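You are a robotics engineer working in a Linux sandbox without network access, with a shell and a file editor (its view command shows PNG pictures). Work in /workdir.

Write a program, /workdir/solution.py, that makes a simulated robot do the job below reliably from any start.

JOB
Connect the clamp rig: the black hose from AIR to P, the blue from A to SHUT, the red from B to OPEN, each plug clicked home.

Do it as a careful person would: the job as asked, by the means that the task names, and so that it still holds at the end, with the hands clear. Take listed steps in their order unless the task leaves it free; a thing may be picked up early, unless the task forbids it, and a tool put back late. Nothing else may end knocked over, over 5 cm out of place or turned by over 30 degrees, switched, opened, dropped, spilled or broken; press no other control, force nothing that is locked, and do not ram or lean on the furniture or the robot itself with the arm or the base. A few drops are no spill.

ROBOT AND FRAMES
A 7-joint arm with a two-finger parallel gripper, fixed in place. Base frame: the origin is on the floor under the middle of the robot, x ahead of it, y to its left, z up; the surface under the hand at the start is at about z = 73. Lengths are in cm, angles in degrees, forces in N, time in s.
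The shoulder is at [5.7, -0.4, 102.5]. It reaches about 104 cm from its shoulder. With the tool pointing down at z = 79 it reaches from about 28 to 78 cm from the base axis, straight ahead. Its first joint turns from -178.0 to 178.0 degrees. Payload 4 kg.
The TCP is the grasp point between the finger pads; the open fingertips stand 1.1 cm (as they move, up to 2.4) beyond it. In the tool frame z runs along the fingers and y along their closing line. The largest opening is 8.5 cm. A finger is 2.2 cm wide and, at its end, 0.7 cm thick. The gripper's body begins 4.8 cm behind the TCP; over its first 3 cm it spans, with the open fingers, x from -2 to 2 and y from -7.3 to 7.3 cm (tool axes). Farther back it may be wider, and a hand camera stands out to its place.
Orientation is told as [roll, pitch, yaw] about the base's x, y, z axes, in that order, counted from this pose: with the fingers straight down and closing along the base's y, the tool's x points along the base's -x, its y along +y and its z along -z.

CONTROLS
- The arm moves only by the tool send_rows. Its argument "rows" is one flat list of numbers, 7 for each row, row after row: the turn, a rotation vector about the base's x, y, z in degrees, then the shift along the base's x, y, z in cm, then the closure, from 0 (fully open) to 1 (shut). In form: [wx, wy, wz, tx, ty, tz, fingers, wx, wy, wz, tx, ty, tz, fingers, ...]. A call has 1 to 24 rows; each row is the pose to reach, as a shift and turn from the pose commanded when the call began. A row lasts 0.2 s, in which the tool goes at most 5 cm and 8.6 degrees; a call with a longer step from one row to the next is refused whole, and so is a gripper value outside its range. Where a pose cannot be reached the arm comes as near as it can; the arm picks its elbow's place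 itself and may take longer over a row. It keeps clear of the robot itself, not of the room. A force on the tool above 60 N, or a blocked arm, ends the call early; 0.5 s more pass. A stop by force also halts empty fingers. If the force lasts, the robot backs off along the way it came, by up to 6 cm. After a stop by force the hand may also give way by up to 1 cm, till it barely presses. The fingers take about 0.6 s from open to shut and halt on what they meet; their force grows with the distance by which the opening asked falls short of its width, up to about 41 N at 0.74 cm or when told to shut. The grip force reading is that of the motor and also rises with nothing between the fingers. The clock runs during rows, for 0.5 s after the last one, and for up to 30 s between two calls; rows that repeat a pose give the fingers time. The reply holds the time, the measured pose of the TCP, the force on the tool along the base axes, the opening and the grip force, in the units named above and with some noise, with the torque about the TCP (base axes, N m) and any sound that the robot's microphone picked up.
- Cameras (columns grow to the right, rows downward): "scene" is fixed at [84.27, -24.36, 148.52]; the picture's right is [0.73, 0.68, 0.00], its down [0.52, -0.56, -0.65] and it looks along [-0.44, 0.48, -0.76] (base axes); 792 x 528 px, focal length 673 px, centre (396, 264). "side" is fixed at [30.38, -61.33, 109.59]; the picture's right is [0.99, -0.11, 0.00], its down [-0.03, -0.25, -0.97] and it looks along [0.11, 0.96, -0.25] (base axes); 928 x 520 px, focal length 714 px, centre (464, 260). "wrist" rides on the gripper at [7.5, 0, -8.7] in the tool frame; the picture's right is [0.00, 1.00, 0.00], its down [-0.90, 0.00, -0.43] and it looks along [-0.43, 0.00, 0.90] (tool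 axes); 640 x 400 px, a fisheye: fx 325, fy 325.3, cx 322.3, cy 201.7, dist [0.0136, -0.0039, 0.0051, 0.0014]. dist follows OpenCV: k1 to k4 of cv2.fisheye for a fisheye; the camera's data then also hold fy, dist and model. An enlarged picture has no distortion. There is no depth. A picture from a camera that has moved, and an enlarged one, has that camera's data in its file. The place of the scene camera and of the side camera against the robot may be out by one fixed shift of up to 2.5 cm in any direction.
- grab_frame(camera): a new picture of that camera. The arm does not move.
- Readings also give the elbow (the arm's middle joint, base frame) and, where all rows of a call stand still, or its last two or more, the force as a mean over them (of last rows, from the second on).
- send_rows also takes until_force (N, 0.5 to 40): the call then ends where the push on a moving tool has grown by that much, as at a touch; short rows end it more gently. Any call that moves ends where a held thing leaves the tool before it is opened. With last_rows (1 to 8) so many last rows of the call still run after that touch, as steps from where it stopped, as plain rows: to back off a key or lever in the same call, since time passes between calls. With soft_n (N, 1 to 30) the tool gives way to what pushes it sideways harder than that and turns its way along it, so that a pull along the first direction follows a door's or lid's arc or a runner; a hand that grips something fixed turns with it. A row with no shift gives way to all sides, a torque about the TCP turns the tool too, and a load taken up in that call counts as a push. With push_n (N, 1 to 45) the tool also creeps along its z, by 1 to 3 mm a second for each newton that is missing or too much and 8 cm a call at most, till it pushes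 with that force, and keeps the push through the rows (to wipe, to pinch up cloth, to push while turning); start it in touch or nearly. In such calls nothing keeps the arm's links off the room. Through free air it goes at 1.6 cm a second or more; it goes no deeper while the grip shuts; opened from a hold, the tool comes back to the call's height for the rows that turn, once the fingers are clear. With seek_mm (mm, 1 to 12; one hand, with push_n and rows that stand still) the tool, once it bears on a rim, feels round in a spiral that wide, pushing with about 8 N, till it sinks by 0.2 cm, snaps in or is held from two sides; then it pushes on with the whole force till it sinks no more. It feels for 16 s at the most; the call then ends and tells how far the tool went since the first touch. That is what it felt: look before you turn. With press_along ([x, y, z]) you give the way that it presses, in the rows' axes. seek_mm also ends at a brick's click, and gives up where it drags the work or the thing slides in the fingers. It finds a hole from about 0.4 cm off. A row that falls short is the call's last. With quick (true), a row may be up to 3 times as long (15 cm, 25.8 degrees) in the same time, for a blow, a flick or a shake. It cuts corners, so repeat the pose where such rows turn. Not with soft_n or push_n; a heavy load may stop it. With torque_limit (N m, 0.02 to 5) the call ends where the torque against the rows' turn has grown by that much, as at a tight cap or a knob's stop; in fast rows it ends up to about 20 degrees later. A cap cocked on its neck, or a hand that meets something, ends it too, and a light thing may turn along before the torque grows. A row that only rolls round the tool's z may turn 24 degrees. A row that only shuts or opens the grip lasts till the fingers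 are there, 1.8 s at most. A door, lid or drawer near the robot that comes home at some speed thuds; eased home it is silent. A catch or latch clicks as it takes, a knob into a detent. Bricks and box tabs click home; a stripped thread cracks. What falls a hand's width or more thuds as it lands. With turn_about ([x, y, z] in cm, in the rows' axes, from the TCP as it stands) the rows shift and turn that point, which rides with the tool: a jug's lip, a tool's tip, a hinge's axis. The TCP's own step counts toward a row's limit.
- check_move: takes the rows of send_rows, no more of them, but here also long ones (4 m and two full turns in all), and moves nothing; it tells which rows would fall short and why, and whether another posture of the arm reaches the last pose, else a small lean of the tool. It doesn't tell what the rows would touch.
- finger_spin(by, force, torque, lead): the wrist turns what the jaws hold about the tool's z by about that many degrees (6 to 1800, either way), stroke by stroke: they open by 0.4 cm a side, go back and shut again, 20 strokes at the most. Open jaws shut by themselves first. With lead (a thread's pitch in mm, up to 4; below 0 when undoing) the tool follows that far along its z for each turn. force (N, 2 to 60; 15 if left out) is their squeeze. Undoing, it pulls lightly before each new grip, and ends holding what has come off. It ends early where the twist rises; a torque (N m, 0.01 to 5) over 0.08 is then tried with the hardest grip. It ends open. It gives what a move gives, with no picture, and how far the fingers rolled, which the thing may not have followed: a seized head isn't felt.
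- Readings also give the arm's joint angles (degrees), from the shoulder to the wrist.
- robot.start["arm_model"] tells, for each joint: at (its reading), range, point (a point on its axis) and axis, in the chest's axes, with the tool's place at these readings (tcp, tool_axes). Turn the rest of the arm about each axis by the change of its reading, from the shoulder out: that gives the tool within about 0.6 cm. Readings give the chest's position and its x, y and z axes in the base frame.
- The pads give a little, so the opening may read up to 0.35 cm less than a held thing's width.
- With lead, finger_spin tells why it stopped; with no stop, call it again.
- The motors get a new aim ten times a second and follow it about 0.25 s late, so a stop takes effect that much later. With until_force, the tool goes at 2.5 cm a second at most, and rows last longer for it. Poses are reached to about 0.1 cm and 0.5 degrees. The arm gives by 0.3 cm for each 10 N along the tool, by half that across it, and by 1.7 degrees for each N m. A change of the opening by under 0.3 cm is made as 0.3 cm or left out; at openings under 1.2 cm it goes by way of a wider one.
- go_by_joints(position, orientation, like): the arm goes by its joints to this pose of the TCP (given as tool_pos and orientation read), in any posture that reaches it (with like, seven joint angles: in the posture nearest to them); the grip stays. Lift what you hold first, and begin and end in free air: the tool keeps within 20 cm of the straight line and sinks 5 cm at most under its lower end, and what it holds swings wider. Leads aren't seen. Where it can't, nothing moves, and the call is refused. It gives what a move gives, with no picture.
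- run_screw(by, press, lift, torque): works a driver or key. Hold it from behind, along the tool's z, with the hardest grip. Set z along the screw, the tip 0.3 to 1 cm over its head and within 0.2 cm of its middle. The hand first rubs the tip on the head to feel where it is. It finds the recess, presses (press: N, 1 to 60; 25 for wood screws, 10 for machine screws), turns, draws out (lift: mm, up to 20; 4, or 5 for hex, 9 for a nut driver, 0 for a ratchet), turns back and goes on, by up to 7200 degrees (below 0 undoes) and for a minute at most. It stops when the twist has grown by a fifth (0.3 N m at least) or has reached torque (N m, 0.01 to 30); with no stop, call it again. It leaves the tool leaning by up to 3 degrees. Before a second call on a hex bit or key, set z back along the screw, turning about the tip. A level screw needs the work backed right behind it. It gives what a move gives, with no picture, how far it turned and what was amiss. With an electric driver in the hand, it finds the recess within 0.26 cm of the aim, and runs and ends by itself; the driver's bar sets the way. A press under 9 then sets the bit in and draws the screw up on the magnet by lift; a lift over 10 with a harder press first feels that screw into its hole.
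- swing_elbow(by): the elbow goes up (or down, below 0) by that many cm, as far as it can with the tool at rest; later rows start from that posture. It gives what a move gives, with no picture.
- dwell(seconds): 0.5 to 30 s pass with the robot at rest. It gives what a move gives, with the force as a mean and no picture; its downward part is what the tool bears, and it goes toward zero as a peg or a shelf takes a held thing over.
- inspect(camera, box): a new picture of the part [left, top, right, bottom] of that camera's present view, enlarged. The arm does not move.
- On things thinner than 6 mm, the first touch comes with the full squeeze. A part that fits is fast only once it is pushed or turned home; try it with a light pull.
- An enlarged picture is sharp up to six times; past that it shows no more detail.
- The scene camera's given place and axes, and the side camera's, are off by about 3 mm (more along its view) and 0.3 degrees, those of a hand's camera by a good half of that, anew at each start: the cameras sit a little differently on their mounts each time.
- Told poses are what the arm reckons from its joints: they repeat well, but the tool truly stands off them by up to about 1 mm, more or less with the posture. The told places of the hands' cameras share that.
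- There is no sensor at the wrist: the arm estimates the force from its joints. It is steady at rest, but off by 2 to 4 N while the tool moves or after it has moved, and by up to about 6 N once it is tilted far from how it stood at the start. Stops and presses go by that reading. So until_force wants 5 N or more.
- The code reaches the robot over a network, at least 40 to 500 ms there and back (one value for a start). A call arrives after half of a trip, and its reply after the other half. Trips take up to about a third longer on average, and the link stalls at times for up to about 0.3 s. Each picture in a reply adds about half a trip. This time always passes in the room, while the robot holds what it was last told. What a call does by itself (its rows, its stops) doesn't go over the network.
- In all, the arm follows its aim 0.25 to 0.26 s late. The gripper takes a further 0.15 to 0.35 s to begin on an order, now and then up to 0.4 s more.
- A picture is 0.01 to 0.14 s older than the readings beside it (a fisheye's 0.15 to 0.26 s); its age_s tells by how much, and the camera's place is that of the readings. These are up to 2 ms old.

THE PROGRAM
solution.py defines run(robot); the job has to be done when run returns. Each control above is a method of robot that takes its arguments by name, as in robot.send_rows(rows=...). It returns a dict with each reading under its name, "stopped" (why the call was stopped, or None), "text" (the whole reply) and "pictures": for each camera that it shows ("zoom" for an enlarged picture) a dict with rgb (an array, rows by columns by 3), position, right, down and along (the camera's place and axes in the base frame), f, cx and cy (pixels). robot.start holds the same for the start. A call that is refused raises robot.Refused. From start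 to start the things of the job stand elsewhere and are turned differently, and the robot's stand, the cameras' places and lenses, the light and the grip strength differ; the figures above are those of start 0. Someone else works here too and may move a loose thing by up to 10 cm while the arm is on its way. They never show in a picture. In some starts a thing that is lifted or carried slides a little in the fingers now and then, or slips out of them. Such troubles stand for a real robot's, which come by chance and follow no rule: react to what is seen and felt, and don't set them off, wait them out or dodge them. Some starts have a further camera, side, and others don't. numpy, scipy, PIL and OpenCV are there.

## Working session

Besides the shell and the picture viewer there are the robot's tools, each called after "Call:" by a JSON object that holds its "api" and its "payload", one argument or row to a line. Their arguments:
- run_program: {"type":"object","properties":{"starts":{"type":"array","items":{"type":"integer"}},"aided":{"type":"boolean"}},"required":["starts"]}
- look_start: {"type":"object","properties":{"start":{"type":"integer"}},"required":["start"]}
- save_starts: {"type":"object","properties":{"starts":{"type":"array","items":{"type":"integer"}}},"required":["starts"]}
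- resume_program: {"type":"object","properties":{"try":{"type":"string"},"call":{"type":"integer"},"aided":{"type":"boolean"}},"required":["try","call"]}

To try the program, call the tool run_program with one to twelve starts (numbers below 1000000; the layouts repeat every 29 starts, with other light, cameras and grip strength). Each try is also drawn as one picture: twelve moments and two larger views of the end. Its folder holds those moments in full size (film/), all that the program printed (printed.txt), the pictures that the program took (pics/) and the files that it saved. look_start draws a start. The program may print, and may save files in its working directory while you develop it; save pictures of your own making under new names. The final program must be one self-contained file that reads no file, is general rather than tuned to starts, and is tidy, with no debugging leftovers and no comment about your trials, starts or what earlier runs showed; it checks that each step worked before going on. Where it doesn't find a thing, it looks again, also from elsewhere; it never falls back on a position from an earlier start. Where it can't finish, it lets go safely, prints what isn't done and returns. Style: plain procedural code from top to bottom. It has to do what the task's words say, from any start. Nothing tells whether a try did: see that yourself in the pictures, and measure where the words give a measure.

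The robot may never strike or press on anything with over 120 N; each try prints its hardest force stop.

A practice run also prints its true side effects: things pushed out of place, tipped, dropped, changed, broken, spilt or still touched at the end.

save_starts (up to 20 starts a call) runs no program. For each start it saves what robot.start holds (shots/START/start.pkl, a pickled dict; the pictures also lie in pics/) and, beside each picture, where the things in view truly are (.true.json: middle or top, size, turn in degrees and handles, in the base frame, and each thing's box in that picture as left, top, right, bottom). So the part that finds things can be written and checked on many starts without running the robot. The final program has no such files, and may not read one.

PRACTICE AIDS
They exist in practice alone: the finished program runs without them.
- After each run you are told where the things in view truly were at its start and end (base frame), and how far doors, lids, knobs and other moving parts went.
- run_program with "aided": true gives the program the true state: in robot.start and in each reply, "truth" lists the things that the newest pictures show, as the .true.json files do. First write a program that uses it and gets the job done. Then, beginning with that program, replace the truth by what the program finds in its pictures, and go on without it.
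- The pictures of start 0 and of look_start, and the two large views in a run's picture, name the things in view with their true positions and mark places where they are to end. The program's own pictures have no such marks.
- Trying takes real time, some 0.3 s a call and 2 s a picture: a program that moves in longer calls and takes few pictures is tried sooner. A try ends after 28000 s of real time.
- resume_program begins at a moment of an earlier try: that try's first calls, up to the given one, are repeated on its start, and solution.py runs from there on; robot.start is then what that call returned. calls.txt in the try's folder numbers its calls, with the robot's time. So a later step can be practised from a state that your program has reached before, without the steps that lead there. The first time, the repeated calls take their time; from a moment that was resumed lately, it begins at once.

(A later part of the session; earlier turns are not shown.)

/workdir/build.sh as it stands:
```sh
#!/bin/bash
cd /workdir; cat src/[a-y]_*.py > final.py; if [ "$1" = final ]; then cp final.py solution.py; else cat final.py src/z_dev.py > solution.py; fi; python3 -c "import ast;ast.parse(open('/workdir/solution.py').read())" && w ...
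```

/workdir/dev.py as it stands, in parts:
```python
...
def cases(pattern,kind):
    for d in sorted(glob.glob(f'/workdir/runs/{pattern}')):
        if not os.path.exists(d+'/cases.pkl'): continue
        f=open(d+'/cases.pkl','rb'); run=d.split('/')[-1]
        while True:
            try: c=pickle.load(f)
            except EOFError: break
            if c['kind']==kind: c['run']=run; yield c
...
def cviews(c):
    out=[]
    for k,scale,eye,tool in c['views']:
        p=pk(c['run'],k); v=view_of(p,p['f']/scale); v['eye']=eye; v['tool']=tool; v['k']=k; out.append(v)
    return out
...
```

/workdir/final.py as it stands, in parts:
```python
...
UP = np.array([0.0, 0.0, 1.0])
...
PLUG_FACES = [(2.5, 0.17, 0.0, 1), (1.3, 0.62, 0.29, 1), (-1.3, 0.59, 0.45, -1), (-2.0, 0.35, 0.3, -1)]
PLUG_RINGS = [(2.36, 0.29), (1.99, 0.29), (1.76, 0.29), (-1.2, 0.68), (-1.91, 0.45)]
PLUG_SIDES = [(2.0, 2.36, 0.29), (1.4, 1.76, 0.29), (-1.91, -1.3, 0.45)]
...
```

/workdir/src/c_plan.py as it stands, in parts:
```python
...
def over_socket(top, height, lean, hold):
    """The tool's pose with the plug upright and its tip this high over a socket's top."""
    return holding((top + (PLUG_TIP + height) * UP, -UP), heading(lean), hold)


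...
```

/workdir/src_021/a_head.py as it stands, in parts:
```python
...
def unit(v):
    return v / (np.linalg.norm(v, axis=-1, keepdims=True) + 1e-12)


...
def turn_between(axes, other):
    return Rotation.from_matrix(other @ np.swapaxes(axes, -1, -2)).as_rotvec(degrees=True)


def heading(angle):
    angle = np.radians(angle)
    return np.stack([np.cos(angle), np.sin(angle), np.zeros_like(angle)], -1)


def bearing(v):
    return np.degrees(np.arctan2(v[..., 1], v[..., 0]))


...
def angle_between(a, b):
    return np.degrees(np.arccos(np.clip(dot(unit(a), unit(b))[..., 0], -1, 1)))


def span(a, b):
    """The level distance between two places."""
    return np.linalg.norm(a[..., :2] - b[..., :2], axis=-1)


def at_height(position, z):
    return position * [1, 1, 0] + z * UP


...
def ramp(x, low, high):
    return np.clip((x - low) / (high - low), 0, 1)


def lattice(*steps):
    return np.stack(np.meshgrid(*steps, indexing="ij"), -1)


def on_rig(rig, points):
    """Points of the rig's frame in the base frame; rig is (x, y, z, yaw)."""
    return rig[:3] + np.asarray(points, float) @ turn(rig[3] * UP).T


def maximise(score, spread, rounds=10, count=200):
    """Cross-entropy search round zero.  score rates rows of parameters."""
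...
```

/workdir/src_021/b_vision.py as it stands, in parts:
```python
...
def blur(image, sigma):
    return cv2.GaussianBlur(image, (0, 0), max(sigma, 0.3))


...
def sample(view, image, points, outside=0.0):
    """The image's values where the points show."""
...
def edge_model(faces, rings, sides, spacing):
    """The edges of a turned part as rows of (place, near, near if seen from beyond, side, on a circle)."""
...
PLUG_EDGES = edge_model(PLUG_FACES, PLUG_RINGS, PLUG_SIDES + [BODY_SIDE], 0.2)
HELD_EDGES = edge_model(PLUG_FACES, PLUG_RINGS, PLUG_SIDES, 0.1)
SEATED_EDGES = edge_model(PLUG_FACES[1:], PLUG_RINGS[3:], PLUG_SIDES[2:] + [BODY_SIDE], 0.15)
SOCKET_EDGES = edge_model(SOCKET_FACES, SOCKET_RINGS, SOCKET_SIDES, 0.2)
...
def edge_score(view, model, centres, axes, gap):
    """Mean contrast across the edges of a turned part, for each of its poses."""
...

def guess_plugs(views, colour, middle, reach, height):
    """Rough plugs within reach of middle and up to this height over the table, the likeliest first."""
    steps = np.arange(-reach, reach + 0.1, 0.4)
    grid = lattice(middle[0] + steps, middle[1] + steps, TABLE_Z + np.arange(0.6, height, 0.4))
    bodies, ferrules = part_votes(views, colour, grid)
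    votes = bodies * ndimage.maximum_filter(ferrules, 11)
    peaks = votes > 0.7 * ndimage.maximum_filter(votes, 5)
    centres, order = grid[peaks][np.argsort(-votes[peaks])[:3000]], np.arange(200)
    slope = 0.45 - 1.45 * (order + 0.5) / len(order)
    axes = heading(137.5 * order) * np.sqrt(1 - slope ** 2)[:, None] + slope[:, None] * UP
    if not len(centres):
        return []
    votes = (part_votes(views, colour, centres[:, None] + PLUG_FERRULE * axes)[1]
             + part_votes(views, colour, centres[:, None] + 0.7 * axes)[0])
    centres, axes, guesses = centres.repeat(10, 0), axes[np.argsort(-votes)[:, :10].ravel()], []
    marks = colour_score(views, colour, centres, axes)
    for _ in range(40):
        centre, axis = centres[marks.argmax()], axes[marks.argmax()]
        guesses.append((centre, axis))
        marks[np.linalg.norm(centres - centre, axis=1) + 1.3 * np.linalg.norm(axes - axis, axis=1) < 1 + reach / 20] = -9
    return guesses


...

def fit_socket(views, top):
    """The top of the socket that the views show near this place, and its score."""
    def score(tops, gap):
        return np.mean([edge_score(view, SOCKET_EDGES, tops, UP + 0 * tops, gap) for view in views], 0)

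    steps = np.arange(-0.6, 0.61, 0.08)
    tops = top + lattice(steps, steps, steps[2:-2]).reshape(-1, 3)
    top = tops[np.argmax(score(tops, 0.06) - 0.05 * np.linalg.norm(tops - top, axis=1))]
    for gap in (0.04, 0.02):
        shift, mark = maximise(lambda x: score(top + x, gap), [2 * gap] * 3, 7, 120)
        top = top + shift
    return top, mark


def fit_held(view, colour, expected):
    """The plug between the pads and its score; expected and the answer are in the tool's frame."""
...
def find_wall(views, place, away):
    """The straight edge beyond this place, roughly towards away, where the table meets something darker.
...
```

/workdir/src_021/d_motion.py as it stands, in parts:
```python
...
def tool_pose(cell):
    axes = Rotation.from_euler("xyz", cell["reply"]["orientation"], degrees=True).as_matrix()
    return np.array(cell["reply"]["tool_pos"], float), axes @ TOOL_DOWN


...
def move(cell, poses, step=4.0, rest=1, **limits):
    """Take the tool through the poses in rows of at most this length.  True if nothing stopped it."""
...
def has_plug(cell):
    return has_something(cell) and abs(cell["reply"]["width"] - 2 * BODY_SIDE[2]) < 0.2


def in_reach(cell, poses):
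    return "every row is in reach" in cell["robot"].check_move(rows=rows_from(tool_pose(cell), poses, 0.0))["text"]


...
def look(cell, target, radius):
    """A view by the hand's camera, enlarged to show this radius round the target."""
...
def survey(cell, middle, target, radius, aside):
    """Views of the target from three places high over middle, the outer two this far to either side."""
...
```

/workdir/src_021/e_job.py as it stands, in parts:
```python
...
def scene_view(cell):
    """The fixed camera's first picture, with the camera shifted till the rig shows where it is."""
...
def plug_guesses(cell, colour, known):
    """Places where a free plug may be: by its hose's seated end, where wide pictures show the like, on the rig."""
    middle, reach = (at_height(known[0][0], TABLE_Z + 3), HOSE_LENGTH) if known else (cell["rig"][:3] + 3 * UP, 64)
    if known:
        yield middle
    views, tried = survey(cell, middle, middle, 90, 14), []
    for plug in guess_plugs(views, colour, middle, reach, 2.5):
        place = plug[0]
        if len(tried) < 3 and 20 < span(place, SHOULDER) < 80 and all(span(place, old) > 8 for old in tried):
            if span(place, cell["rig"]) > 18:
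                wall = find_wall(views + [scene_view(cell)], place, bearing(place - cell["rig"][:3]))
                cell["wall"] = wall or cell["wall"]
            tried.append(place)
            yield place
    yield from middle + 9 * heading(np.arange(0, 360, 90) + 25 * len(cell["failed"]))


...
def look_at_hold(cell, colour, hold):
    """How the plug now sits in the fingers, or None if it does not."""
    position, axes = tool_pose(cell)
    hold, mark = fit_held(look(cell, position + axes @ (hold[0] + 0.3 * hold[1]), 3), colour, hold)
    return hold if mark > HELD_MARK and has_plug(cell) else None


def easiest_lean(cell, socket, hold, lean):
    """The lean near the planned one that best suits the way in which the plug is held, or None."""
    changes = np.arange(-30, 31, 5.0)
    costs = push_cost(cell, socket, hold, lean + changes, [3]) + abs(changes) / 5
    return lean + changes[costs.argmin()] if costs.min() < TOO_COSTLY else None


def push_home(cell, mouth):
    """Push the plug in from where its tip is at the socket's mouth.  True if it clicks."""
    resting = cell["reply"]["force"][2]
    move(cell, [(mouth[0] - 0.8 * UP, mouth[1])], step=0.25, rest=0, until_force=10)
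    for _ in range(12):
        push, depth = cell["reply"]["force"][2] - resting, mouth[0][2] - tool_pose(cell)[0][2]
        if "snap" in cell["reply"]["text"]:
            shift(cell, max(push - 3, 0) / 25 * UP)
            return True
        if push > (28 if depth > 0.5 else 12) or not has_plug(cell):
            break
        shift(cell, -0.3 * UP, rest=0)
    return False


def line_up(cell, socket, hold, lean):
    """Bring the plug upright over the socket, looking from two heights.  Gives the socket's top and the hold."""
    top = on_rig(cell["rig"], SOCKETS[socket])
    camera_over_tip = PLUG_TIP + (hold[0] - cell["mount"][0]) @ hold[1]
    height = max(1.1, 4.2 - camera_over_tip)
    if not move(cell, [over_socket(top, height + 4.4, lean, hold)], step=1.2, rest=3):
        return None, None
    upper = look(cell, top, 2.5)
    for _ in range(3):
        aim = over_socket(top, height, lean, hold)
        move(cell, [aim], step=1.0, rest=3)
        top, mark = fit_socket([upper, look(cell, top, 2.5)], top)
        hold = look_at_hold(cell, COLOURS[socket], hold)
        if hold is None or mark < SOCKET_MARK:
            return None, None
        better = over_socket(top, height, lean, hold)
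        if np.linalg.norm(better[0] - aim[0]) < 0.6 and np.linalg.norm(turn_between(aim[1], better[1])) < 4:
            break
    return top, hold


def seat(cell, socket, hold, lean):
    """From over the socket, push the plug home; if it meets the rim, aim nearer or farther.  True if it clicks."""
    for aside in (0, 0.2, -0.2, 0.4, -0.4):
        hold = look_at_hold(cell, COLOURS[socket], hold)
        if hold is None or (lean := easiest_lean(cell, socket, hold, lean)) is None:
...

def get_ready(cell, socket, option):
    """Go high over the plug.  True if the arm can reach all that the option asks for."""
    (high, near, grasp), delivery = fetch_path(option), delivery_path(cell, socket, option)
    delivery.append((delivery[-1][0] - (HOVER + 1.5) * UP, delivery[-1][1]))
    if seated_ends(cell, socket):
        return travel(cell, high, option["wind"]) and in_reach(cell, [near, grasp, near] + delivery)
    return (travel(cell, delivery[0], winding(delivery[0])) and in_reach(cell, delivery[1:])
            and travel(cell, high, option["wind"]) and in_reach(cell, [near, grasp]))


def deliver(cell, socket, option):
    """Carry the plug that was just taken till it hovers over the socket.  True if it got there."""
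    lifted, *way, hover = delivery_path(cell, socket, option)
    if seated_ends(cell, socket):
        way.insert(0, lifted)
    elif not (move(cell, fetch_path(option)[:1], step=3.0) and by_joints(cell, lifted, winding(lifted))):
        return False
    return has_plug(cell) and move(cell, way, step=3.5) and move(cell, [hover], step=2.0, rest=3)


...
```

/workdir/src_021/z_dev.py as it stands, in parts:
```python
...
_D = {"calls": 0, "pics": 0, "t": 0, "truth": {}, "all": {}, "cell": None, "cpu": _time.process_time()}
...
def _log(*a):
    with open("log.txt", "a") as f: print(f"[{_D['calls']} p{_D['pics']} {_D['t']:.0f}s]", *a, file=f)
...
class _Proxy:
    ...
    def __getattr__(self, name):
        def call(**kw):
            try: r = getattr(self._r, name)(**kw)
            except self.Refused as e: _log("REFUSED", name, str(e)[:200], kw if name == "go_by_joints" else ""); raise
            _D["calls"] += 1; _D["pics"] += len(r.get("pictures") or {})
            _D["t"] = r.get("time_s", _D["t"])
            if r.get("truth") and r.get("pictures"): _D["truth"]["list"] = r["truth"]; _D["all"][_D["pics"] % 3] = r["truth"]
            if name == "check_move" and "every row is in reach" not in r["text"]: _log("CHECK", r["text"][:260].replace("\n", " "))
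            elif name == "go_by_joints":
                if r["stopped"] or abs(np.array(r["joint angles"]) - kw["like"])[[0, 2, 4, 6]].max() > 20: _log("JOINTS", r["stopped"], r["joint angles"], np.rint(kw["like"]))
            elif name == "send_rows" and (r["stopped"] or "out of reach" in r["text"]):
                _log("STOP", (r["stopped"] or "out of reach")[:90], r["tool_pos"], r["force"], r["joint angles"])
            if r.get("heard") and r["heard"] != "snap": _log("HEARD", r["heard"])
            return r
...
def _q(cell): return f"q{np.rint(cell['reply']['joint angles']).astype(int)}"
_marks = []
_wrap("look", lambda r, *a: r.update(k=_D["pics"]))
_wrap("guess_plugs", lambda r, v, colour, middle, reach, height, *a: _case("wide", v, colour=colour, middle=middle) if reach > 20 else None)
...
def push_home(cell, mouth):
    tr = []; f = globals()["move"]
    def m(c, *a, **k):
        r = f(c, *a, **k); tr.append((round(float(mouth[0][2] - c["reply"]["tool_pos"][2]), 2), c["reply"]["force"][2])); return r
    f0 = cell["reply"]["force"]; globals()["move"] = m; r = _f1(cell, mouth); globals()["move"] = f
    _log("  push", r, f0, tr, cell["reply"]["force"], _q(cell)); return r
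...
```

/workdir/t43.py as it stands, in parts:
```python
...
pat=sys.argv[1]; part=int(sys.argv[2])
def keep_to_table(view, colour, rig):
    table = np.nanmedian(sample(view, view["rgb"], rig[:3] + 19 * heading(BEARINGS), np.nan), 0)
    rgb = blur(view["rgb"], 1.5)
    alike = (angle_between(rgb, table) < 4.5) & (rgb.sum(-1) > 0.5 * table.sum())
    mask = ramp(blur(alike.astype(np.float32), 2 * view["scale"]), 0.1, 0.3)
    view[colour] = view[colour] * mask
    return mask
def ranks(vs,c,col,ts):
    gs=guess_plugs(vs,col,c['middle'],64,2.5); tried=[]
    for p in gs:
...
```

View /workdir/tmp/a.png

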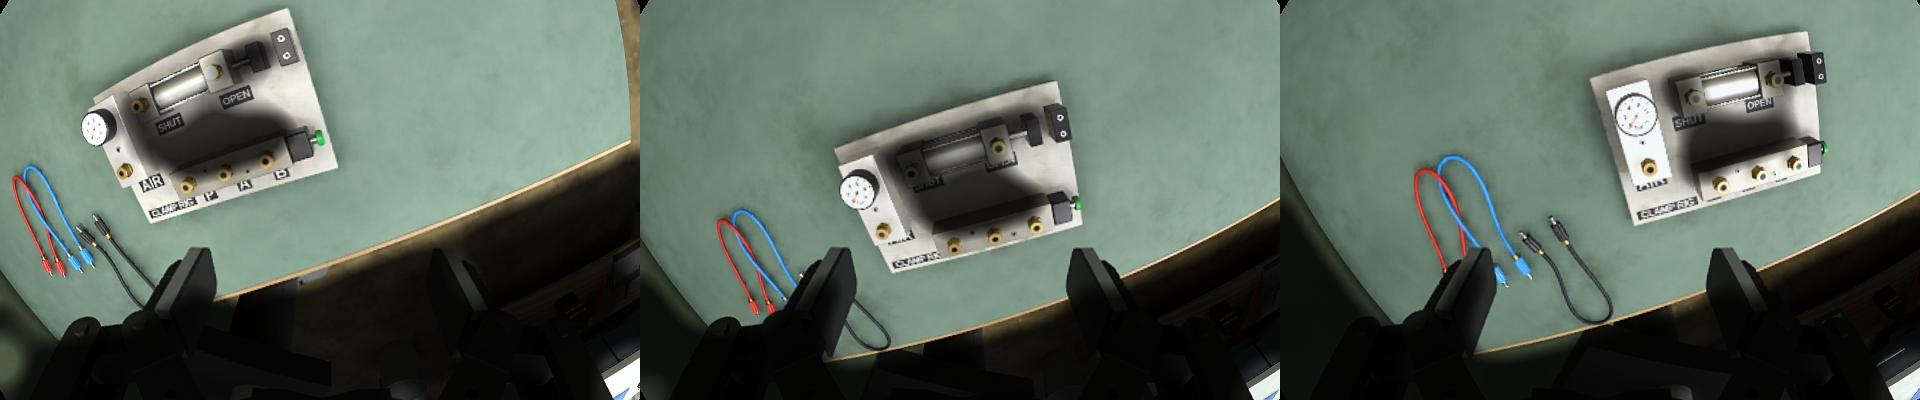

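```bash
cd /workdir; python3 - <<'E'
def sub(p,a,b):
    s=open(p).read(); assert s.count(a)==1,(p,a,s.count(a)); open(p,'w').write(s.replace(a,b))
B='src/b_vision.py'; J='src/e_job.py'
sub(B,'''def guess_plugs(views''','''def keep_to_table(view, colour, rig):
    """Clear the view's map of this colour wherever nothing near looks like the table round the rig."""
    table = np.nanmedian(sample(view, view["rgb"], rig[:3] + 19 * heading(BEARINGS), np.nan), 0)
    rgb = blur(view["rgb"], 1.5)
    alike = (angle_between(rgb, table) < 4.5) & (rgb.sum(-1) > 0.5 * table.sum())
    view[colour] *= ramp(blur(alike.astype(np.float32), 2 * view["scale"]), 0.1, 0.3)


def guess_plugs(views''')
sub(B,'''def fit_socket(views, top):
    """The top of the socket that the views show near this place, and its score."""
    def score(tops, gap):
        return np.mean([edge_score(view, SOCKET_EDGES, tops, UP + 0 * tops, gap) for view in views], 0)

    steps = np.arange(-0.6, 0.61, 0.08)
    tops = top + lattice(steps, steps, steps[2:-2]).reshape(-1, 3)
    top = tops[np.argmax(score(tops, 0.06) - 0.05 * np.linalg.norm(tops - top, axis=1))]
    for gap in (0.04, 0.02):
        shift, mark = maximise(lambda x: score(top + x, gap), [2 * gap] * 3, 7, 120)
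        top = top + shift
    return top, mark
''','''def fit_socket(views, expected):
    """The top of the socket that the views show near the expected place, and its score."""
    def doubt(tops):
        return (tops - expected) ** 2 @ [0.4, 0.4, 0.9]

    def score(tops, gap):
        return np.mean([edge_score(view, SOCKET_EDGES, tops, UP + 0 * tops, gap) for view in views], 0) - doubt(tops)

    steps = np.arange(-0.6, 0.61, 0.08)
    tops = expected + lattice(steps, steps, steps[2:-2]).reshape(-1, 3)
    top = tops[score(tops, 0.06).argmax()]
    for gap in (0.04, 0.02):
        shift, mark = maximise(lambda x: score(top + x, gap), [2 * gap] * 3, 7, 120)
        top = top + shift
    return top, mark + doubt(top)
''')
sub(J,'''    views, tried = survey(cell, middle, middle, 90, 14), []
    for plug in guess_plugs(views, colour, middle, reach, 2.5):
        place = plug[0]
        if len(tried) < 3 and 20 < span(place, SHOULDER) < 80 and all(span(place, old) > 8 for old in tried):
            if span(place, cell["rig"]) > 18:
                wall = find_wall(views + [scene_view(cell)], place, bearing(place - cell["rig"][:3]))
                cell["wall"] = wall or cell["wall"]
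            tried.append(place)
            yield place
''','''    for back in (0, 14):
        views, tried = survey(cell, middle - back * heading(bearing(middle - SHOULDER)), middle, 90, 14), []
        for view in views:
            keep_to_table(view, colour, cell["rig"])
        for place, _ in guess_plugs(views, colour, middle, reach, 2.5):
            if len(tried) < 3 and 20 < span(place, SHOULDER) < 80 and all(span(place, old) > 8 for old in tried):
                if span(place, cell["rig"]) > 18:
                    wall = find_wall(views + [scene_view(cell)], place, bearing(place - cell["rig"][:3]))
                    cell["wall"] = wall or cell["wall"]
                tried.append(place)
                yield place
''')
E
grep -h "push False" runs/02[01]_*/log.txt runs/019_*/log.txt | cut -c1-260; cat runs/023_start105/log.txt 2>/dev/null| cut -c1-400 | head -30; cat runs/022_start100/printed.txt | cut -c1-600 | head -30; cat runs/023_start105/printed.txt | cut -c1-600 | head -30
```

```text
[140 p40 257s]   push False [3.3, -0.5, -0.1] [(-0.12, 1.4), (-0.09, 7.3), (-0.07, 12.6)] [1.7, -0.7, 12.6] q[-38  68   0  75 -47  94 -29]
[151 p44 273s]   push False [3.0, -0.5, 0.3] [(-0.09, 1.3), (-0.09, 6.4), (-0.07, 13.1)] [0.9, -0.7, 13.1] q[-38  68   0  75 -47  93 -28]
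[168 p50 293s]   push False [3.8, -0.1, 0.7] [(0.75, 2.9), (0.8, 6.4), (0.8, 12.8), (0.81, 18.8), (0.82, 24.0), (0.83, 29.6)] [2.2, -0.5, 29.6] q[-38  70  -1  75 -47  92 -28]
[280 p79 505s]   push False [2.2, -0.6, 0.0] [(0.1, 0.0), (0.26, 3.8), (0.37, 6.5), (0.55, 9.8), (0.64, 14.5), (0.73, 19.0), (0.82, 22.8), (0.92, 26.4), (0.94, 31.3)] [-7.1, -1.5, 31.3] q[-31  67  30 107 -88 100  -7]
[275 p78 494s]   push False [3.2, 2.1, 0.2] [(-0.32, -0.5), (-0.31, 5.2), (-0.31, 10.7), (-0.3, 15.9)] [1.2, 4.2, 15.9] q[ -7  64 -10  53  20 101  17]
[98 p26 160s]   push False [-3.4, 2.4, 2.0] [(-0.96, 1.9), (-0.79, 2.5), (-0.69, 2.3), (-0.69, 2.3), (-0.38, 2.5), (-0.33, 3.0), (-0.33, 3.0), (-0.08, 7.5), (-0.08, 0.9), (-0.07, 1.3), (-0.06, 6.1), (-0.02, 10.2), (-0.02, 10.3)] [-6.3, 3.4, 10.3] q[ -61  124 -
[119 p30 182s]   push False [-1.7, 1.0, 2.1] [(-5.6, 1.9), (-5.49, 2.6), (-5.36, 2.7), (-5.33, 3.2), (-5.24, 2.9), (-5.14, 2.3), (-5.14, 2.5), (-4.95, 1.2), (-4.95, 1.2), (-4.82, 2.2), (-4.73, 2.1), (-4.62, 3.7), (-4.62, 3.7)] [-1.3, 2.1, 3.7] q[ -60  124 -161
[140 p34 203s]   push False [-2.7, 0.3, 3.2] [(-5.5, 2.0), (-5.53, 1.8), (-5.42, 2.3), (-5.37, 2.7), (-5.17, 4.5), (-5.18, 4.5), (-5.09, 2.5), (-5.0, 1.2), (-4.99, 1.2), (-4.82, 1.4), (-4.82, 1.4), (-4.75, -0.5), (-4.63, 0.0)] [-1.9, 1.6, 0.0] q[ -60  124 -161
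[426 p112 764s]   push False [-2.0, 0.4, 0.4] [(0.05, 2.3), (0.06, 8.2), (0.07, 14.7)] [-2.7, -3.3, 14.7] q[-47  60   0  84 -35  88 -25]
[437 p116 779s]   push False [-3.0, 0.3, 2.7] [(0.06, 3.0), (0.06, 9.1), (0.07, 15.1)] [-4.1, -0.5, 15.1] q[-47  60   0  84 -35  88 -25]
[123 p36 217s]   push False [0.4, 2.4, -4.8] [(0.15, -3.6), (0.13, 4.3), (0.14, 11.0)] [-0.9, 3.7, 11.0] q[ 60  45  14 134  87  43   3]
[473 p162 749s]   push False [1.9, -2.4, 1.5] [(0.08, 1.1), (0.08, 6.8), (0.08, 12.1), (0.1, 16.8)] [-1.8, -2.0, 16.8] q[-16  71  -3  62 -46  95 -39]
[144 p40 283s]   push False [1.6, 1.8, -3.1] [(0.16, -1.8), (0.17, 3.4), (0.18, 8.7), (0.2, 14.0)] [-3.6, -0.7, 14.0] q[-11  69   5  71 -53  94 -31]
[154 p43 297s]   push False [1.0, 0.5, -4.3] [(0.17, -2.9), (0.18, 2.9), (0.2, 8.6)] [-1.4, 0.1, 8.6] q[-12  68   4  71 -53  94 -31]
[165 p46 313s]   push False [0.7, 1.6, -2.5] [(0.18, -1.7), (0.17, 3.3), (0.18, 8.3), (0.19, 13.4)] [-3.0, -0.3, 13.4] q[-12  69   4  70 -52  94 -32]
[176 p49 328s]   push False [1.6, 0.9, -4.6] [(0.12, -3.5), (0.11, 1.9), (0.12, 7.3), (0.13, 12.3)] [-4.5, -0.4, 12.3] q[-12  69   2  70 -52  94 -32]
[51.5, -6.59, 81.81] [3.7, 0.3, 2.0] 1.41
time_s: 262.0
tool_pos: [51.54, -6.24, 80.77]
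orientation: [2.9, -69.6, 88.2]
force: [2.9, -0.4, 2.3]
mean force: [3.22, 0.26, 8.62]
torque: [-0.26, 0.22, 0.76]
width: 1.36
finger_force: 33.1
joint angles: [-37.6, 69.9, -0.3, 74.0, -46.9, 93.5, -28.6]
elbow: [37.0, -24.59, 116.91]
joints allow a turn about the tool's z of: [160.0, -280.0]
the tool went since the first touch: [0.04, 0.36, -1.02]
chest position: [-0.0, -0.01, 102.49]
chest axes: [[1.0, 0.0, 0.0], [0.0, 1.0, 0.0], [0.0, 0.0, 1.0]]
stopped in row 2: it sank and bears again, or is held from two sides; the commanded pose is now the measured one
[51.54, -6.24, 80.78] [3.1, -0.6, 1.7] 1.36
[44.18, 7.43, 82.41] [1.1, 3.5, -3.3] 1.4
time_s: 219.9
tool_pos: [43.9, 7.54, 81.05]
orientation: [-0.5, -57.2, -39.9]
force: [-0.7, 2.9, -1.8]
mean force: [-1.33, 4.41, 9.42]
torque: [-0.4, -0.19, -0.23]
width: 1.4
finger_force: 27.0
joint angles: [63.1, 51.1, 13.1, 133.4, 87.4, 46.8, -3.5]
elbow: [21.41, 29.0, 128.8]
joints allow a turn about the tool's z of: [170.0, -180.0]
the tool went since the first touch: [-0.24, 0.12, -1.32]
chest position: [-0.0, 0.0, 102.47]
chest axes: [[1.0, 0.0, 0.0], [0.0, 1.0, 0.0], [0.0, 0.0, 1.0]]
heard: snap
stopped in row 2: it sank and bears again, or is held from two sides; the commanded pose is now the measured one
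[43.9, 7.54, 81.05] [-0.6, 2.8, -1.4] 1.4
```

```bash
cd /workdir; python3 - <<'E'
def sub(p,a,b):
    s=open(p).read(); assert s.count(a)==1,(p,a,s.count(a)); open(p,'w').write(s.replace(a,b))
B='src/b_vision.py'; J='src/e_job.py'
s=open(J).read()
a=s.index('def push_home'); b=s.index('def get_ready')
s=s[:a]+'''def push_home(cell, mouth):
    """Push the plug in from where its tip is at the socket's mouth; on the rim, feel round.  True if it clicks."""
    resting, has_felt = cell["reply"]["force"][2], False
    move(cell, [(mouth[0] - 0.8 * UP, mouth[1])], step=0.25, rest=0, until_force=10)
    for _ in range(16):
        push, depth = cell["reply"]["force"][2] - resting, mouth[0][2] - tool_pose(cell)[0][2]
        if "snap" in cell["reply"].get("heard", ""):
            shift(cell, max(push - 3, 0) / 25 * UP)
            return True
        if push > 9 and depth < 0.45 and not has_felt:
            move(cell, [], rest=2, push_n=22, seek_mm=4, press_along=(-UP).tolist())
            has_felt = True
        elif push > (28 if depth > 0.5 else 12) or depth > 2.2 or not has_plug(cell):
            break
        elif not shift(cell, -0.3 * UP, rest=0):
            break
    return False


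def line_up(cell, socket, hold, lean):
    """Bring the plug upright over the socket, looking from two heights.  Gives the socket's top and the hold."""
    top = expected = on_rig(cell["rig"], SOCKETS[socket])
    camera_over_tip = PLUG_TIP + (hold[0] - cell["mount"][0]) @ hold[1]
    height, pitch = max(1.1, 4.2 - camera_over_tip), angle_between(hold[1], UP)
    higher = height + np.interp(pitch, [60, 72], [4.4, 1.5])
    if not move(cell, [over_socket(top, higher, lean, hold)], step=1.2, rest=3):
        return None, None
    upper = look(cell, top, 2.5)
    for _ in range(3):
        aim = over_socket(top, height, lean, hold)
        if not move(cell, [aim], step=1.0, rest=3):
            return None, None
        top, mark = fit_socket([upper, look(cell, top, 2.5)], expected)
        hold = look_at_hold(cell, COLOURS[socket], hold)
        if hold is None or mark < SOCKET_MARK:
            return None, None
        better = over_socket(top, height, lean, hold)
        if np.linalg.norm(better[0] - aim[0]) < 0.6 and np.linalg.norm(turn_between(aim[1], better[1])) < 4:
            break
    return top, hold


def seat(cell, socket, hold, lean):
    """From over the socket, push the plug home; where it will not go, aim nearer or farther.  True if it clicks."""
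    for aside in (0, 0.25, -0.25, 0.5, -0.5):
        hold = look_at_hold(cell, COLOURS[socket], hold)
        if hold is None or (lean := easiest_lean(cell, socket, hold, lean)) is None:
            return False
        top, hold = line_up(cell, socket, hold, lean)
        if top is None:
            return False
        top = top + aside * heading(lean)
        if not move(cell, [over_socket(top, 0.6, lean, hold)], step=0.6, rest=2):
            return False
        if push_home(cell, over_socket(top, 0, lean, hold)):
            return True
        shift(cell, 5 * UP, step=0.6, rest=2)
    return False


'''+s[b:]
open(J,'w').write(s)
sub(J,'''    return has_plug(cell) and move(cell, way, step=3.5) and move(cell, [hover], step=2.0, rest=3)
''','''    return (has_plug(cell) and move(cell, way, step=3.5) and elbow_is_up(cell)
            and move(cell, [hover], step=2.0, rest=3) and elbow_is_up(cell))
''')
sub('src/d_motion.py','''def in_reach(cell''','''def elbow_is_up(cell):
    return cell["reply"]["elbow"][2] > SHOULDER[2]


def in_reach(cell''')
E
grep -h "push True" runs/02[01]_*/log.txt runs/01[569]_*/log.txt | sed 's/.*q\[//;s/\]//' | awk '{print $2}' | sort -n | tail -20 | tr '\n' ' '
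cat > t44.py <<'E'
from dev import *
pat=sys.argv[1]; part=int(sys.argv[2])
for n,d in enumerate(sorted(glob.glob('runs/'+pat))):
    if n%2!=part: continue
    run=d.split('/')[-1]
    seated=[t for c in cases(run,'seated') for l in c['truth'] for t in l if 'plug' in t['name'] and t.get('tilt',0)<3 and 80.0<t['centre'][2]<80.8]
    held={c['views'][0][0]:c for c in cases(run,'held')}
    for c in cases(run,'socket'):
        ts=[t['centre'] for t in seated if span(np.array(t['centre']),c['top'])<1.5]
        if not ts: continue
        true=np.median(ts,0); true[2]=79.0 if true[2]<80.4 else 79.6
        h=held.get(c['views'][-1][0]) or held[c['views'][-1][0]+1]; p,R=h['views'][0][3]
        cand=[np.array(t['centre']) for l in h['truth'] for t in l if t['name']==h['colour']+' plug']
        prior=min(on_rig(c['rig'],list(SOCKETS.values())),key=lambda t:np.linalg.norm(t-true)); vs=cviews(c)
        sight=unit(at_height(true-c['views'][-1][2],0)); est,m=fit_socket(vs,prior); row=[]
        hv=cviews(h)[0]; E0=HELD_EDGES.copy()
        for s in (1.0,1.005,1.01):
            HELD_EDGES[:,:4]=E0[:,:4]*s
            hold,hm=fit_held(hv,h['colour'],h['expected']); q=p+R@(hold[0]+0.25*hold[1]); tq=min(cand,key=lambda t:np.linalg.norm(t-q))
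            e=(est-true)-(q-tq); row+=[e@sight,e@np.cross(UP,sight),e[2],hm]
        HELD_EDGES[:]=E0
        if np.linalg.norm(q-tq)>0.8: continue
        print(run,c['views'][-1][0],*np.round([np.degrees(np.arctan2(hold[1][0],hold[1][2])),m]+row,3))
E
time ./par.sh t44.py "02[01]_*" > tmp/t44.txt; python3 - <<'E'
import numpy as np
np.set_printoptions(suppress=True,precision=3,linewidth=200)
L=[l.split() for l in open('/workdir/tmp/t44.txt')]; a=np.array([l[2:] for l in L],float)
print(len(a)); print('mean',a.mean(0)); print('sd  ',a.std(0)); print('min ',a.min(0)); print('max ',a.max(0))
for lo,hi in ((0,35),(35,50),(50,60),(60,90)):
    k=(a[:,0]>=lo)&(a[:,0]<hi); print(lo,hi,k.sum(),a[k].mean(0)[2:],a[k].std(0)[2:4])
E
```

```text
70 71 71 71 71 71 71 71 71 71 72 72 72 73 75 75 88 95 112 122 88
mean [48.332  0.563  0.075  0.018  0.014  8.633  0.009  0.018  0.02   8.625 -0.057  0.018  0.026  8.616]
sd   [11.39   0.112  0.111  0.056  0.055  0.69   0.111  0.056  0.053  0.691  0.112  0.056  0.056  0.692]
min  [25.571  0.134 -0.193 -0.11  -0.185  7.057 -0.26  -0.109 -0.164  7.047 -0.321 -0.108 -0.146  7.037]
max  [72.485  0.71   0.594  0.365  0.233 10.173  0.525  0.364  0.215 10.161  0.464  0.363  0.2   10.146]
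0 35 8 [ 0.086  0.019 -0.013  8.458  0.023  0.019  0.013  8.443 -0.046  0.019  0.042  8.443] [0.037 0.051]
35 50 42 [ 0.103  0.016  0.009  8.606  0.039  0.016  0.023  8.596 -0.026  0.015  0.037  8.585] [0.121 0.035]
50 60 23 [ 0.025  0.015  0.016  8.885 -0.042  0.015  0.013  8.879 -0.109  0.015  0.011  8.871] [0.071 0.039]
60 90 15 [ 0.064  0.027  0.039  8.416 -0.002  0.026  0.024  8.412 -0.069  0.026  0.009  8.406] [0.129 0.107]
real	1m34.231s
user	2m45.674s
sys	0m10.590s
```

```bash
cd /workdir; awk '{e=sqrt($9*$9+$10*$10); if (e>0.17 || $4<0.35) print $1,$2,"pitch",$3,"m",$4,"err",$9,$10,$11}' tmp/t44.txt; grep -h "push True" runs/02[01]_*/log.txt runs/01[569]_*/log.txt | grep -E "q\[ *-?[0-9]+ +(88|95|112|122) " | cut -c1-250; cat t36.py
```

```text
021_start100 39 pitch 67.905 m 0.28 err 0.038 0.008 -0.032
021_start100 43 pitch 67.711 m 0.286 err -0.011 -0.047 -0.009
021_start100 47 pitch 67.906 m 0.285 err -0.015 0.006 0.026
021_start100 49 pitch 67.954 m 0.284 err 0.062 0.004 0.012
021_start100 53 pitch 67.785 m 0.274 err 0.068 -0.032 -0.013
021_start100 78 pitch 69.96 m 0.266 err 0.079 0.006 -0.037
021_start100 82 pitch 72.485 m 0.134 err 0.067 0.364 -0.014
021_start103 75 pitch 37.548 m 0.663 err 0.525 0.001 -0.164
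021_start103 77 pitch 37.409 m 0.663 err 0.457 0.028 -0.152
021_start104 111 pitch 58.801 m 0.559 err -0.188 0.019 -0.04
021_start106 161 pitch 63.692 m 0.631 err 0.192 0.068 -0.02
021_start108 14 pitch 61.106 m 0.656 err -0.225 -0.065 0.023
021_start109 64 pitch 67.289 m 0.229 err -0.26 -0.109 0.215
021_start19 17 pitch 60.793 m 0.556 err -0.231 -0.042 0.058
[50 p15 93s]   push True [0.8, -0.3, -0.1] [(0.48, 5.6), (0.73, 6.8), (0.8, 10.5), (0.88, 13.7), (1.31, 11.1), (1.3, 6.8)] [1.5, 0.1, 6.8] q[-38  88 -71 114 -59 -11 -29]
[103 p30 203s]   push True [1.7, -3.0, 2.5] [(0.61, 7.7), (0.74, 13.3), (1.12, 11.8), (1.12, 3.6)] [-0.7, -4.1, 3.6] q[ -74  122 -133  140   86  102  176]
[193 p57 385s]   push True [0.3, -0.5, 0.9] [(0.54, 7.0), (0.64, 11.0), (0.76, 15.8), (1.16, 12.6), (1.15, 6.5)] [-0.9, 0.3, 6.5] q[-176   95  -97  136   97   58  167]
[147 p38 246s]   push True [1.4, 0.1, -1.3] [(0.52, 3.4), (0.71, 7.7), (0.83, 13.0), (1.29, 8.8), (1.29, 1.4)] [2.8, -3.1, 1.4] q[ -72  112 -124  133   89   96  175]
from dev import *
ims=[]
for a in sys.argv[1:]:
    run,k=a.split(':'); k=int(k)
    for c in cases(run,'socket'):
        if c['views'][-1][0]!=k: continue
        vs=cviews(c); top=c['found'][0]
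        print(run,[ (v['eye']-top).round(1) for v in vs], top, c['top'])
        for v in vs:
            p=pk(run,v['k']); p=dict(p,position=v['eye'])
            im=overlay(p,[(SOCKET_EDGES,top,UP)],crop=400,up=400/(v['scale']*4.5)); ims.append(im)
while len(ims)%4: ims.append(ims[0]*0)
cv2.imwrite('tmp/a.png',np.vstack([np.hstack(ims[i:i+4]) for i in range(0,len(ims),4)]))
```

```bash
cd /workdir; grep -E "p7[2-9] " runs/021_start103/log.txt | cut -c1-260; python3 t36.py 021_start103:75 021_start109:64
```

```text
[258 p72 472s] take True cost 2.9 [-0.47  0.    1.93] a33.0 s0.0 side[ 0.9 -0.5 -0.1] L113 w270 spin137 arc166 near [(4.9, 0.08)] width 1.37 29.5 q[-77  38 -17 124 -38  41 -21] | true [36.5, -13.3, 75.2] y139.0 t7
[262 p73 481s]   held [-0.5  -0.01  1.94] a37.3 s0.5 m9.1 [52.65 -9.43 87.24] y-76 t4 | true [52.6, -9.5, 87.2] y-81.0 t5
[266 p75 486s]   socket [52.02 -9.83 79.38] [-0.58 -0.3  -0.22] loc [5.48 4.53 6.38] m0.69
[267 p76 486s]   held [-0.5  -0.    1.94] a37.5 s0.7 m9.6 [52.66 -9.5  82.83] y-91 t1 | true [52.6, -9.5, 82.8] y-82.0 t1
[269 p77 488s]   socket [52.06 -9.82 79.41] [0.04 0.01 0.03] loc [5.46 4.57 6.41] m0.69
[270 p78 488s]   held [-0.49  0.01  1.93] a37.4 s0.9 m9.5 [52.12 -9.78 82.65] y-149 t0 | true [52.1, -9.8, 82.6] y-82.0 t0
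[272 p78 492s] STOP stopped in row 5: the force on the tool changed by as much as was asked; the commanded pos [53.56, -9.27, 83.47] [3.8, 3.2, -0.5] [-6.8, 63.0, -10.2, 53.7, 20.3, 100.2, 16.8]
[275 p78 494s]   push False [3.2, 2.1, 0.2] [(-0.32, -0.5), (-0.31, 5.2), (-0.31, 10.7), (-0.3, 15.9)] [1.2, 4.2, 15.9] q[ -7  64 -10  53  20 101  17]
[277 p79 497s]   held [-0.5  -0.01  1.93] a37.2 s0.2 m9.6 [52.15 -9.8  85.98] y17 t1 | true [52.1, -9.8, 85.9] y-81.0 t1
021_start103 [array([12.8,  4.7, 12.1]), array([12.8,  4.7,  7.6])] [52.01979282 -9.83013233 79.37985687] [52.60211274 -9.5278836  79.6       ]
021_start109 [array([ -1.9, -12.9,   8.6]), array([ -1.9, -12.8,   4.1])] [41.11216594 -0.60150798 78.9504155 ] [41.43497673 -0.72504599 79.        ]
```

View /workdir/tmp/a.png

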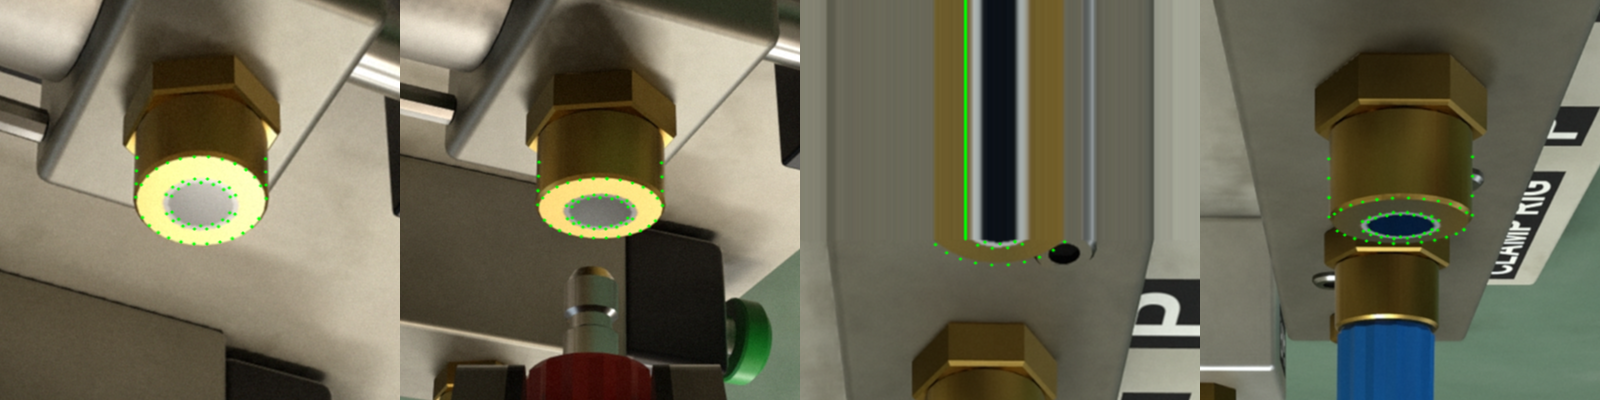

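```bash
cd /workdir; python3 - <<'E'
def sub(p,a,b):
    s=open(p).read(); assert s.count(a)==1,(p,a,s.count(a)); open(p,'w').write(s.replace(a,b))
sub('src/b_vision.py','HELD_EDGES = edge_model(PLUG_FACES, PLUG_RINGS, PLUG_SIDES, 0.1)\n','HELD_EDGES = edge_model(PLUG_FACES, PLUG_RINGS, PLUG_SIDES, 0.1) * [1.005, 1.005, 1.005, 1.005, 1]\n')
sub('src/z_dev.py','''    f0 = cell["reply"]["force"]; globals()''','''    if _INJECT and not _D.get("injected"):
        _D["injected"] = True; _D["n"] = _D.get("n", 0) + 1; off = (0.25 + 0.05 * (_D["n"] % 4)) * heading(137.0 * _D["n"] + 10 * cell["rig"][3])
        mouth = (mouth[0] + off, mouth[1]); move(cell, [(mouth[0] + 0.6 * UP, mouth[1])], step=0.6, rest=2); _log("  INJECT", off.round(2))
    f0 = cell["reply"]["force"]; globals()''')
sub('src/z_dev.py','_marks = []\n','_marks = []; _INJECT = True\n_wrap("take", lambda *a: _D.update(injected=False))\n')
sub('src/z_dev.py','''            if r.get("heard") and''','''            if kw.get("seek_mm"): _log("  seek", [l for l in r["text"].split("\\n") if "tool went" in l], r.get("heard"), r["width"])
            if r.get("heard") and''')
E
./build.sh
```

```text
1368 solution.py
```

Call:
{"api": "run_program", "payload": {
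  "starts": [104,106,100,17],
  "aided": true
}}

```text
start 104: the program ran to its end; ended at 733 s after 380 calls; force stops 0; side effects: none; picture: runs/024_start104/film.png
truly, at the start (base frame, cm): black hose middle [36.8, 23.5, 73.5]; black plug middle [47.1, 20.4, 73.7], turned -73.0 degrees; black plug middle [45.2, 17.0, 73.7], turned -119.0 degrees; blue hose middle [45.9, 28.7, 74.6]; blue plug middle [36.4, 22.8, 73.7], turned 98.0 degrees; blue plug middle [35.2, 30.3, 73.7], turned 95.0 degrees; red hose middle [47.0, 32.4, 73.9]; red plug middle [36.5, 34.3, 73.8], turned 77.0 degrees; red plug middle [38.0, 38.2, 73.7], turned 69.0 degrees; clamp rig middle [44.3, -2.6, 76.6], turned -63.0 degrees
truly, at the end (base frame, cm): black hose middle [38.6, 1.4, 90.5]; black plug middle [39.1, 5.9, 80.1], turned 99.0 degrees; black plug middle [38.7, -2.5, 80.1], turned -169.0 degrees; blue hose middle [43.4, -0.8, 89.3]; blue plug middle [47.1, 3.3, 80.7], turned 156.0 degrees; blue plug middle [40.9, -6.8, 80.1], turned -22.0 degrees; red hose middle [47.2, -7.0, 89.8]; red plug middle [51.2, -4.7, 80.7], turned 121.0 degrees; red plug middle [43.1, -11.0, 80.1], turned -37.0 degrees; clamp rig middle [44.3, -2.6, 76.6], turned -63.0 degrees
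All six plugs are clicked home.

start 106: the program ran to its end; ended at 585 s after 343 calls; force stops 0; side effects: none; picture: runs/024_start106/film.png
truly, at the start (base frame, cm): black hose middle [27.1, 26.9, 73.5]; black plug middle [32.5, 36.1, 73.9], turned -29.0 degrees; black plug middle [35.7, 33.2, 73.7], turned -42.0 degrees; blue hose middle [33.9, 44.9, 73.6]; blue plug middle [28.0, 36.0, 73.9], turned 147.0 degrees; blue plug middle [24.9, 39.0, 73.7], turned 135.0 degrees; red hose middle [30.4, 49.2, 73.6]; red plug middle [21.7, 42.9, 73.7], turned 111.0 degrees; red plug middle [20.2, 46.6, 73.7], turned 114.0 degrees; clamp rig middle [56.0, 20.1, 76.6], turned -51.0 degrees
truly, at the end (base frame, cm): black hose middle [54.9, 24.0, 87.1]; black plug middle [50.5, 19.1, 80.1], turned 67.0 degrees; black plug middle [49.0, 27.4, 80.1], turned -2.0 degrees; blue hose middle [56.9, 21.0, 90.2]; blue plug middle [53.5, 15.3, 80.1], turned 163.0 degrees; blue plug middle [57.5, 26.5, 80.7], turned 46.0 degrees; red hose middle [59.3, 15.7, 89.6]; red plug middle [63.2, 19.4, 80.7], turned 4.0 degrees; red plug middle [56.5, 11.6, 80.1], turned -44.0 degrees; clamp rig middle [56.0, 20.1, 76.6], turned -51.0 degrees
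All six plugs are clicked home.

start 100: the program ran to its end; ended at 556 s after 310 calls; force stops 0; side effects: none; picture: runs/024_start100/film.png
truly, at the start (base frame, cm): black hose middle [47.1, 25.2, 73.5]; black plug middle [57.4, 28.0, 73.9], turned -74.0 degrees; black plug middle [57.6, 23.7, 73.7], turned -86.0 degrees; blue hose middle [55.8, 33.1, 73.5]; blue plug middle [45.3, 30.5, 73.9], turned 104.0 degrees; blue plug middle [45.3, 34.8, 73.7], turned 92.0 degrees; red hose middle [52.6, 46.6, 73.5]; red plug middle [44.7, 39.3, 73.9], turned 134.0 degrees; red plug middle [42.6, 42.9, 73.7], turned 122.0 degrees
truly, at the end (base frame, cm): black hose middle [49.1, 3.5, 90.2]; black plug middle [49.6, -0.6, 80.1], turned 14.0 degrees; black plug middle [50.8, 7.7, 80.1], turned -32.0 degrees; blue hose middle [54.4, 1.5, 89.3]; blue plug middle [51.4, -5.1, 80.1], turned 150.0 degrees; blue plug middle [58.6, 4.3, 80.7], turned -4.0 degrees; red hose middle [57.8, -7.9, 90.4]; red plug middle [61.9, -4.0, 80.7], turned 124.0 degrees; red plug middle [53.2, -9.6, 80.1], turned 105.0 degrees; clamp rig middle [55.3, -1.3, 76.6], turned -68.0 degrees
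All six plugs are clicked home.

start 17: the program ran to its end; ended at 714 s after 339 calls; force stops 0; side effects: none; picture: runs/024_start17/film.png
truly, at the start (base frame, cm): black hose middle [36.8, 23.5, 73.5]; black plug middle [47.1, 20.4, 73.7], turned -73.0 degrees; black plug middle [45.2, 17.0, 73.7], turned -119.0 degrees; blue hose middle [45.9, 28.7, 74.6]; blue plug middle [36.4, 22.8, 73.7], turned 98.0 degrees; blue plug middle [35.2, 30.3, 73.7], turned 95.0 degrees; red hose middle [47.0, 32.5, 73.9]; red plug middle [36.5, 34.4, 73.8], turned 77.0 degrees; red plug middle [38.0, 38.2, 73.7], turned 69.0 degrees; clamp rig middle [44.3, -2.6, 76.6], turned -63.0 degrees
truly, at the end (base frame, cm): black hose middle [38.7, 1.4, 90.5]; black plug middle [39.1, 5.9, 80.1], turned 92.0 degrees; black plug middle [38.7, -2.5, 80.1], turned -165.0 degrees; blue hose middle [43.3, -0.7, 89.3]; blue plug middle [47.1, 3.3, 80.7], turned 156.0 degrees; blue plug middle [40.9, -6.7, 80.1], turned -23.0 degrees; red hose middle [47.2, -7.0, 89.9]; red plug middle [51.2, -4.7, 80.7], turned 125.0 degrees; red plug middle [43.1, -11.0, 80.1], turned -38.0 degrees; clamp rig middle [44.3, -2.6, 76.6], turned -63.0 degrees
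All six plugs are clicked home.
```

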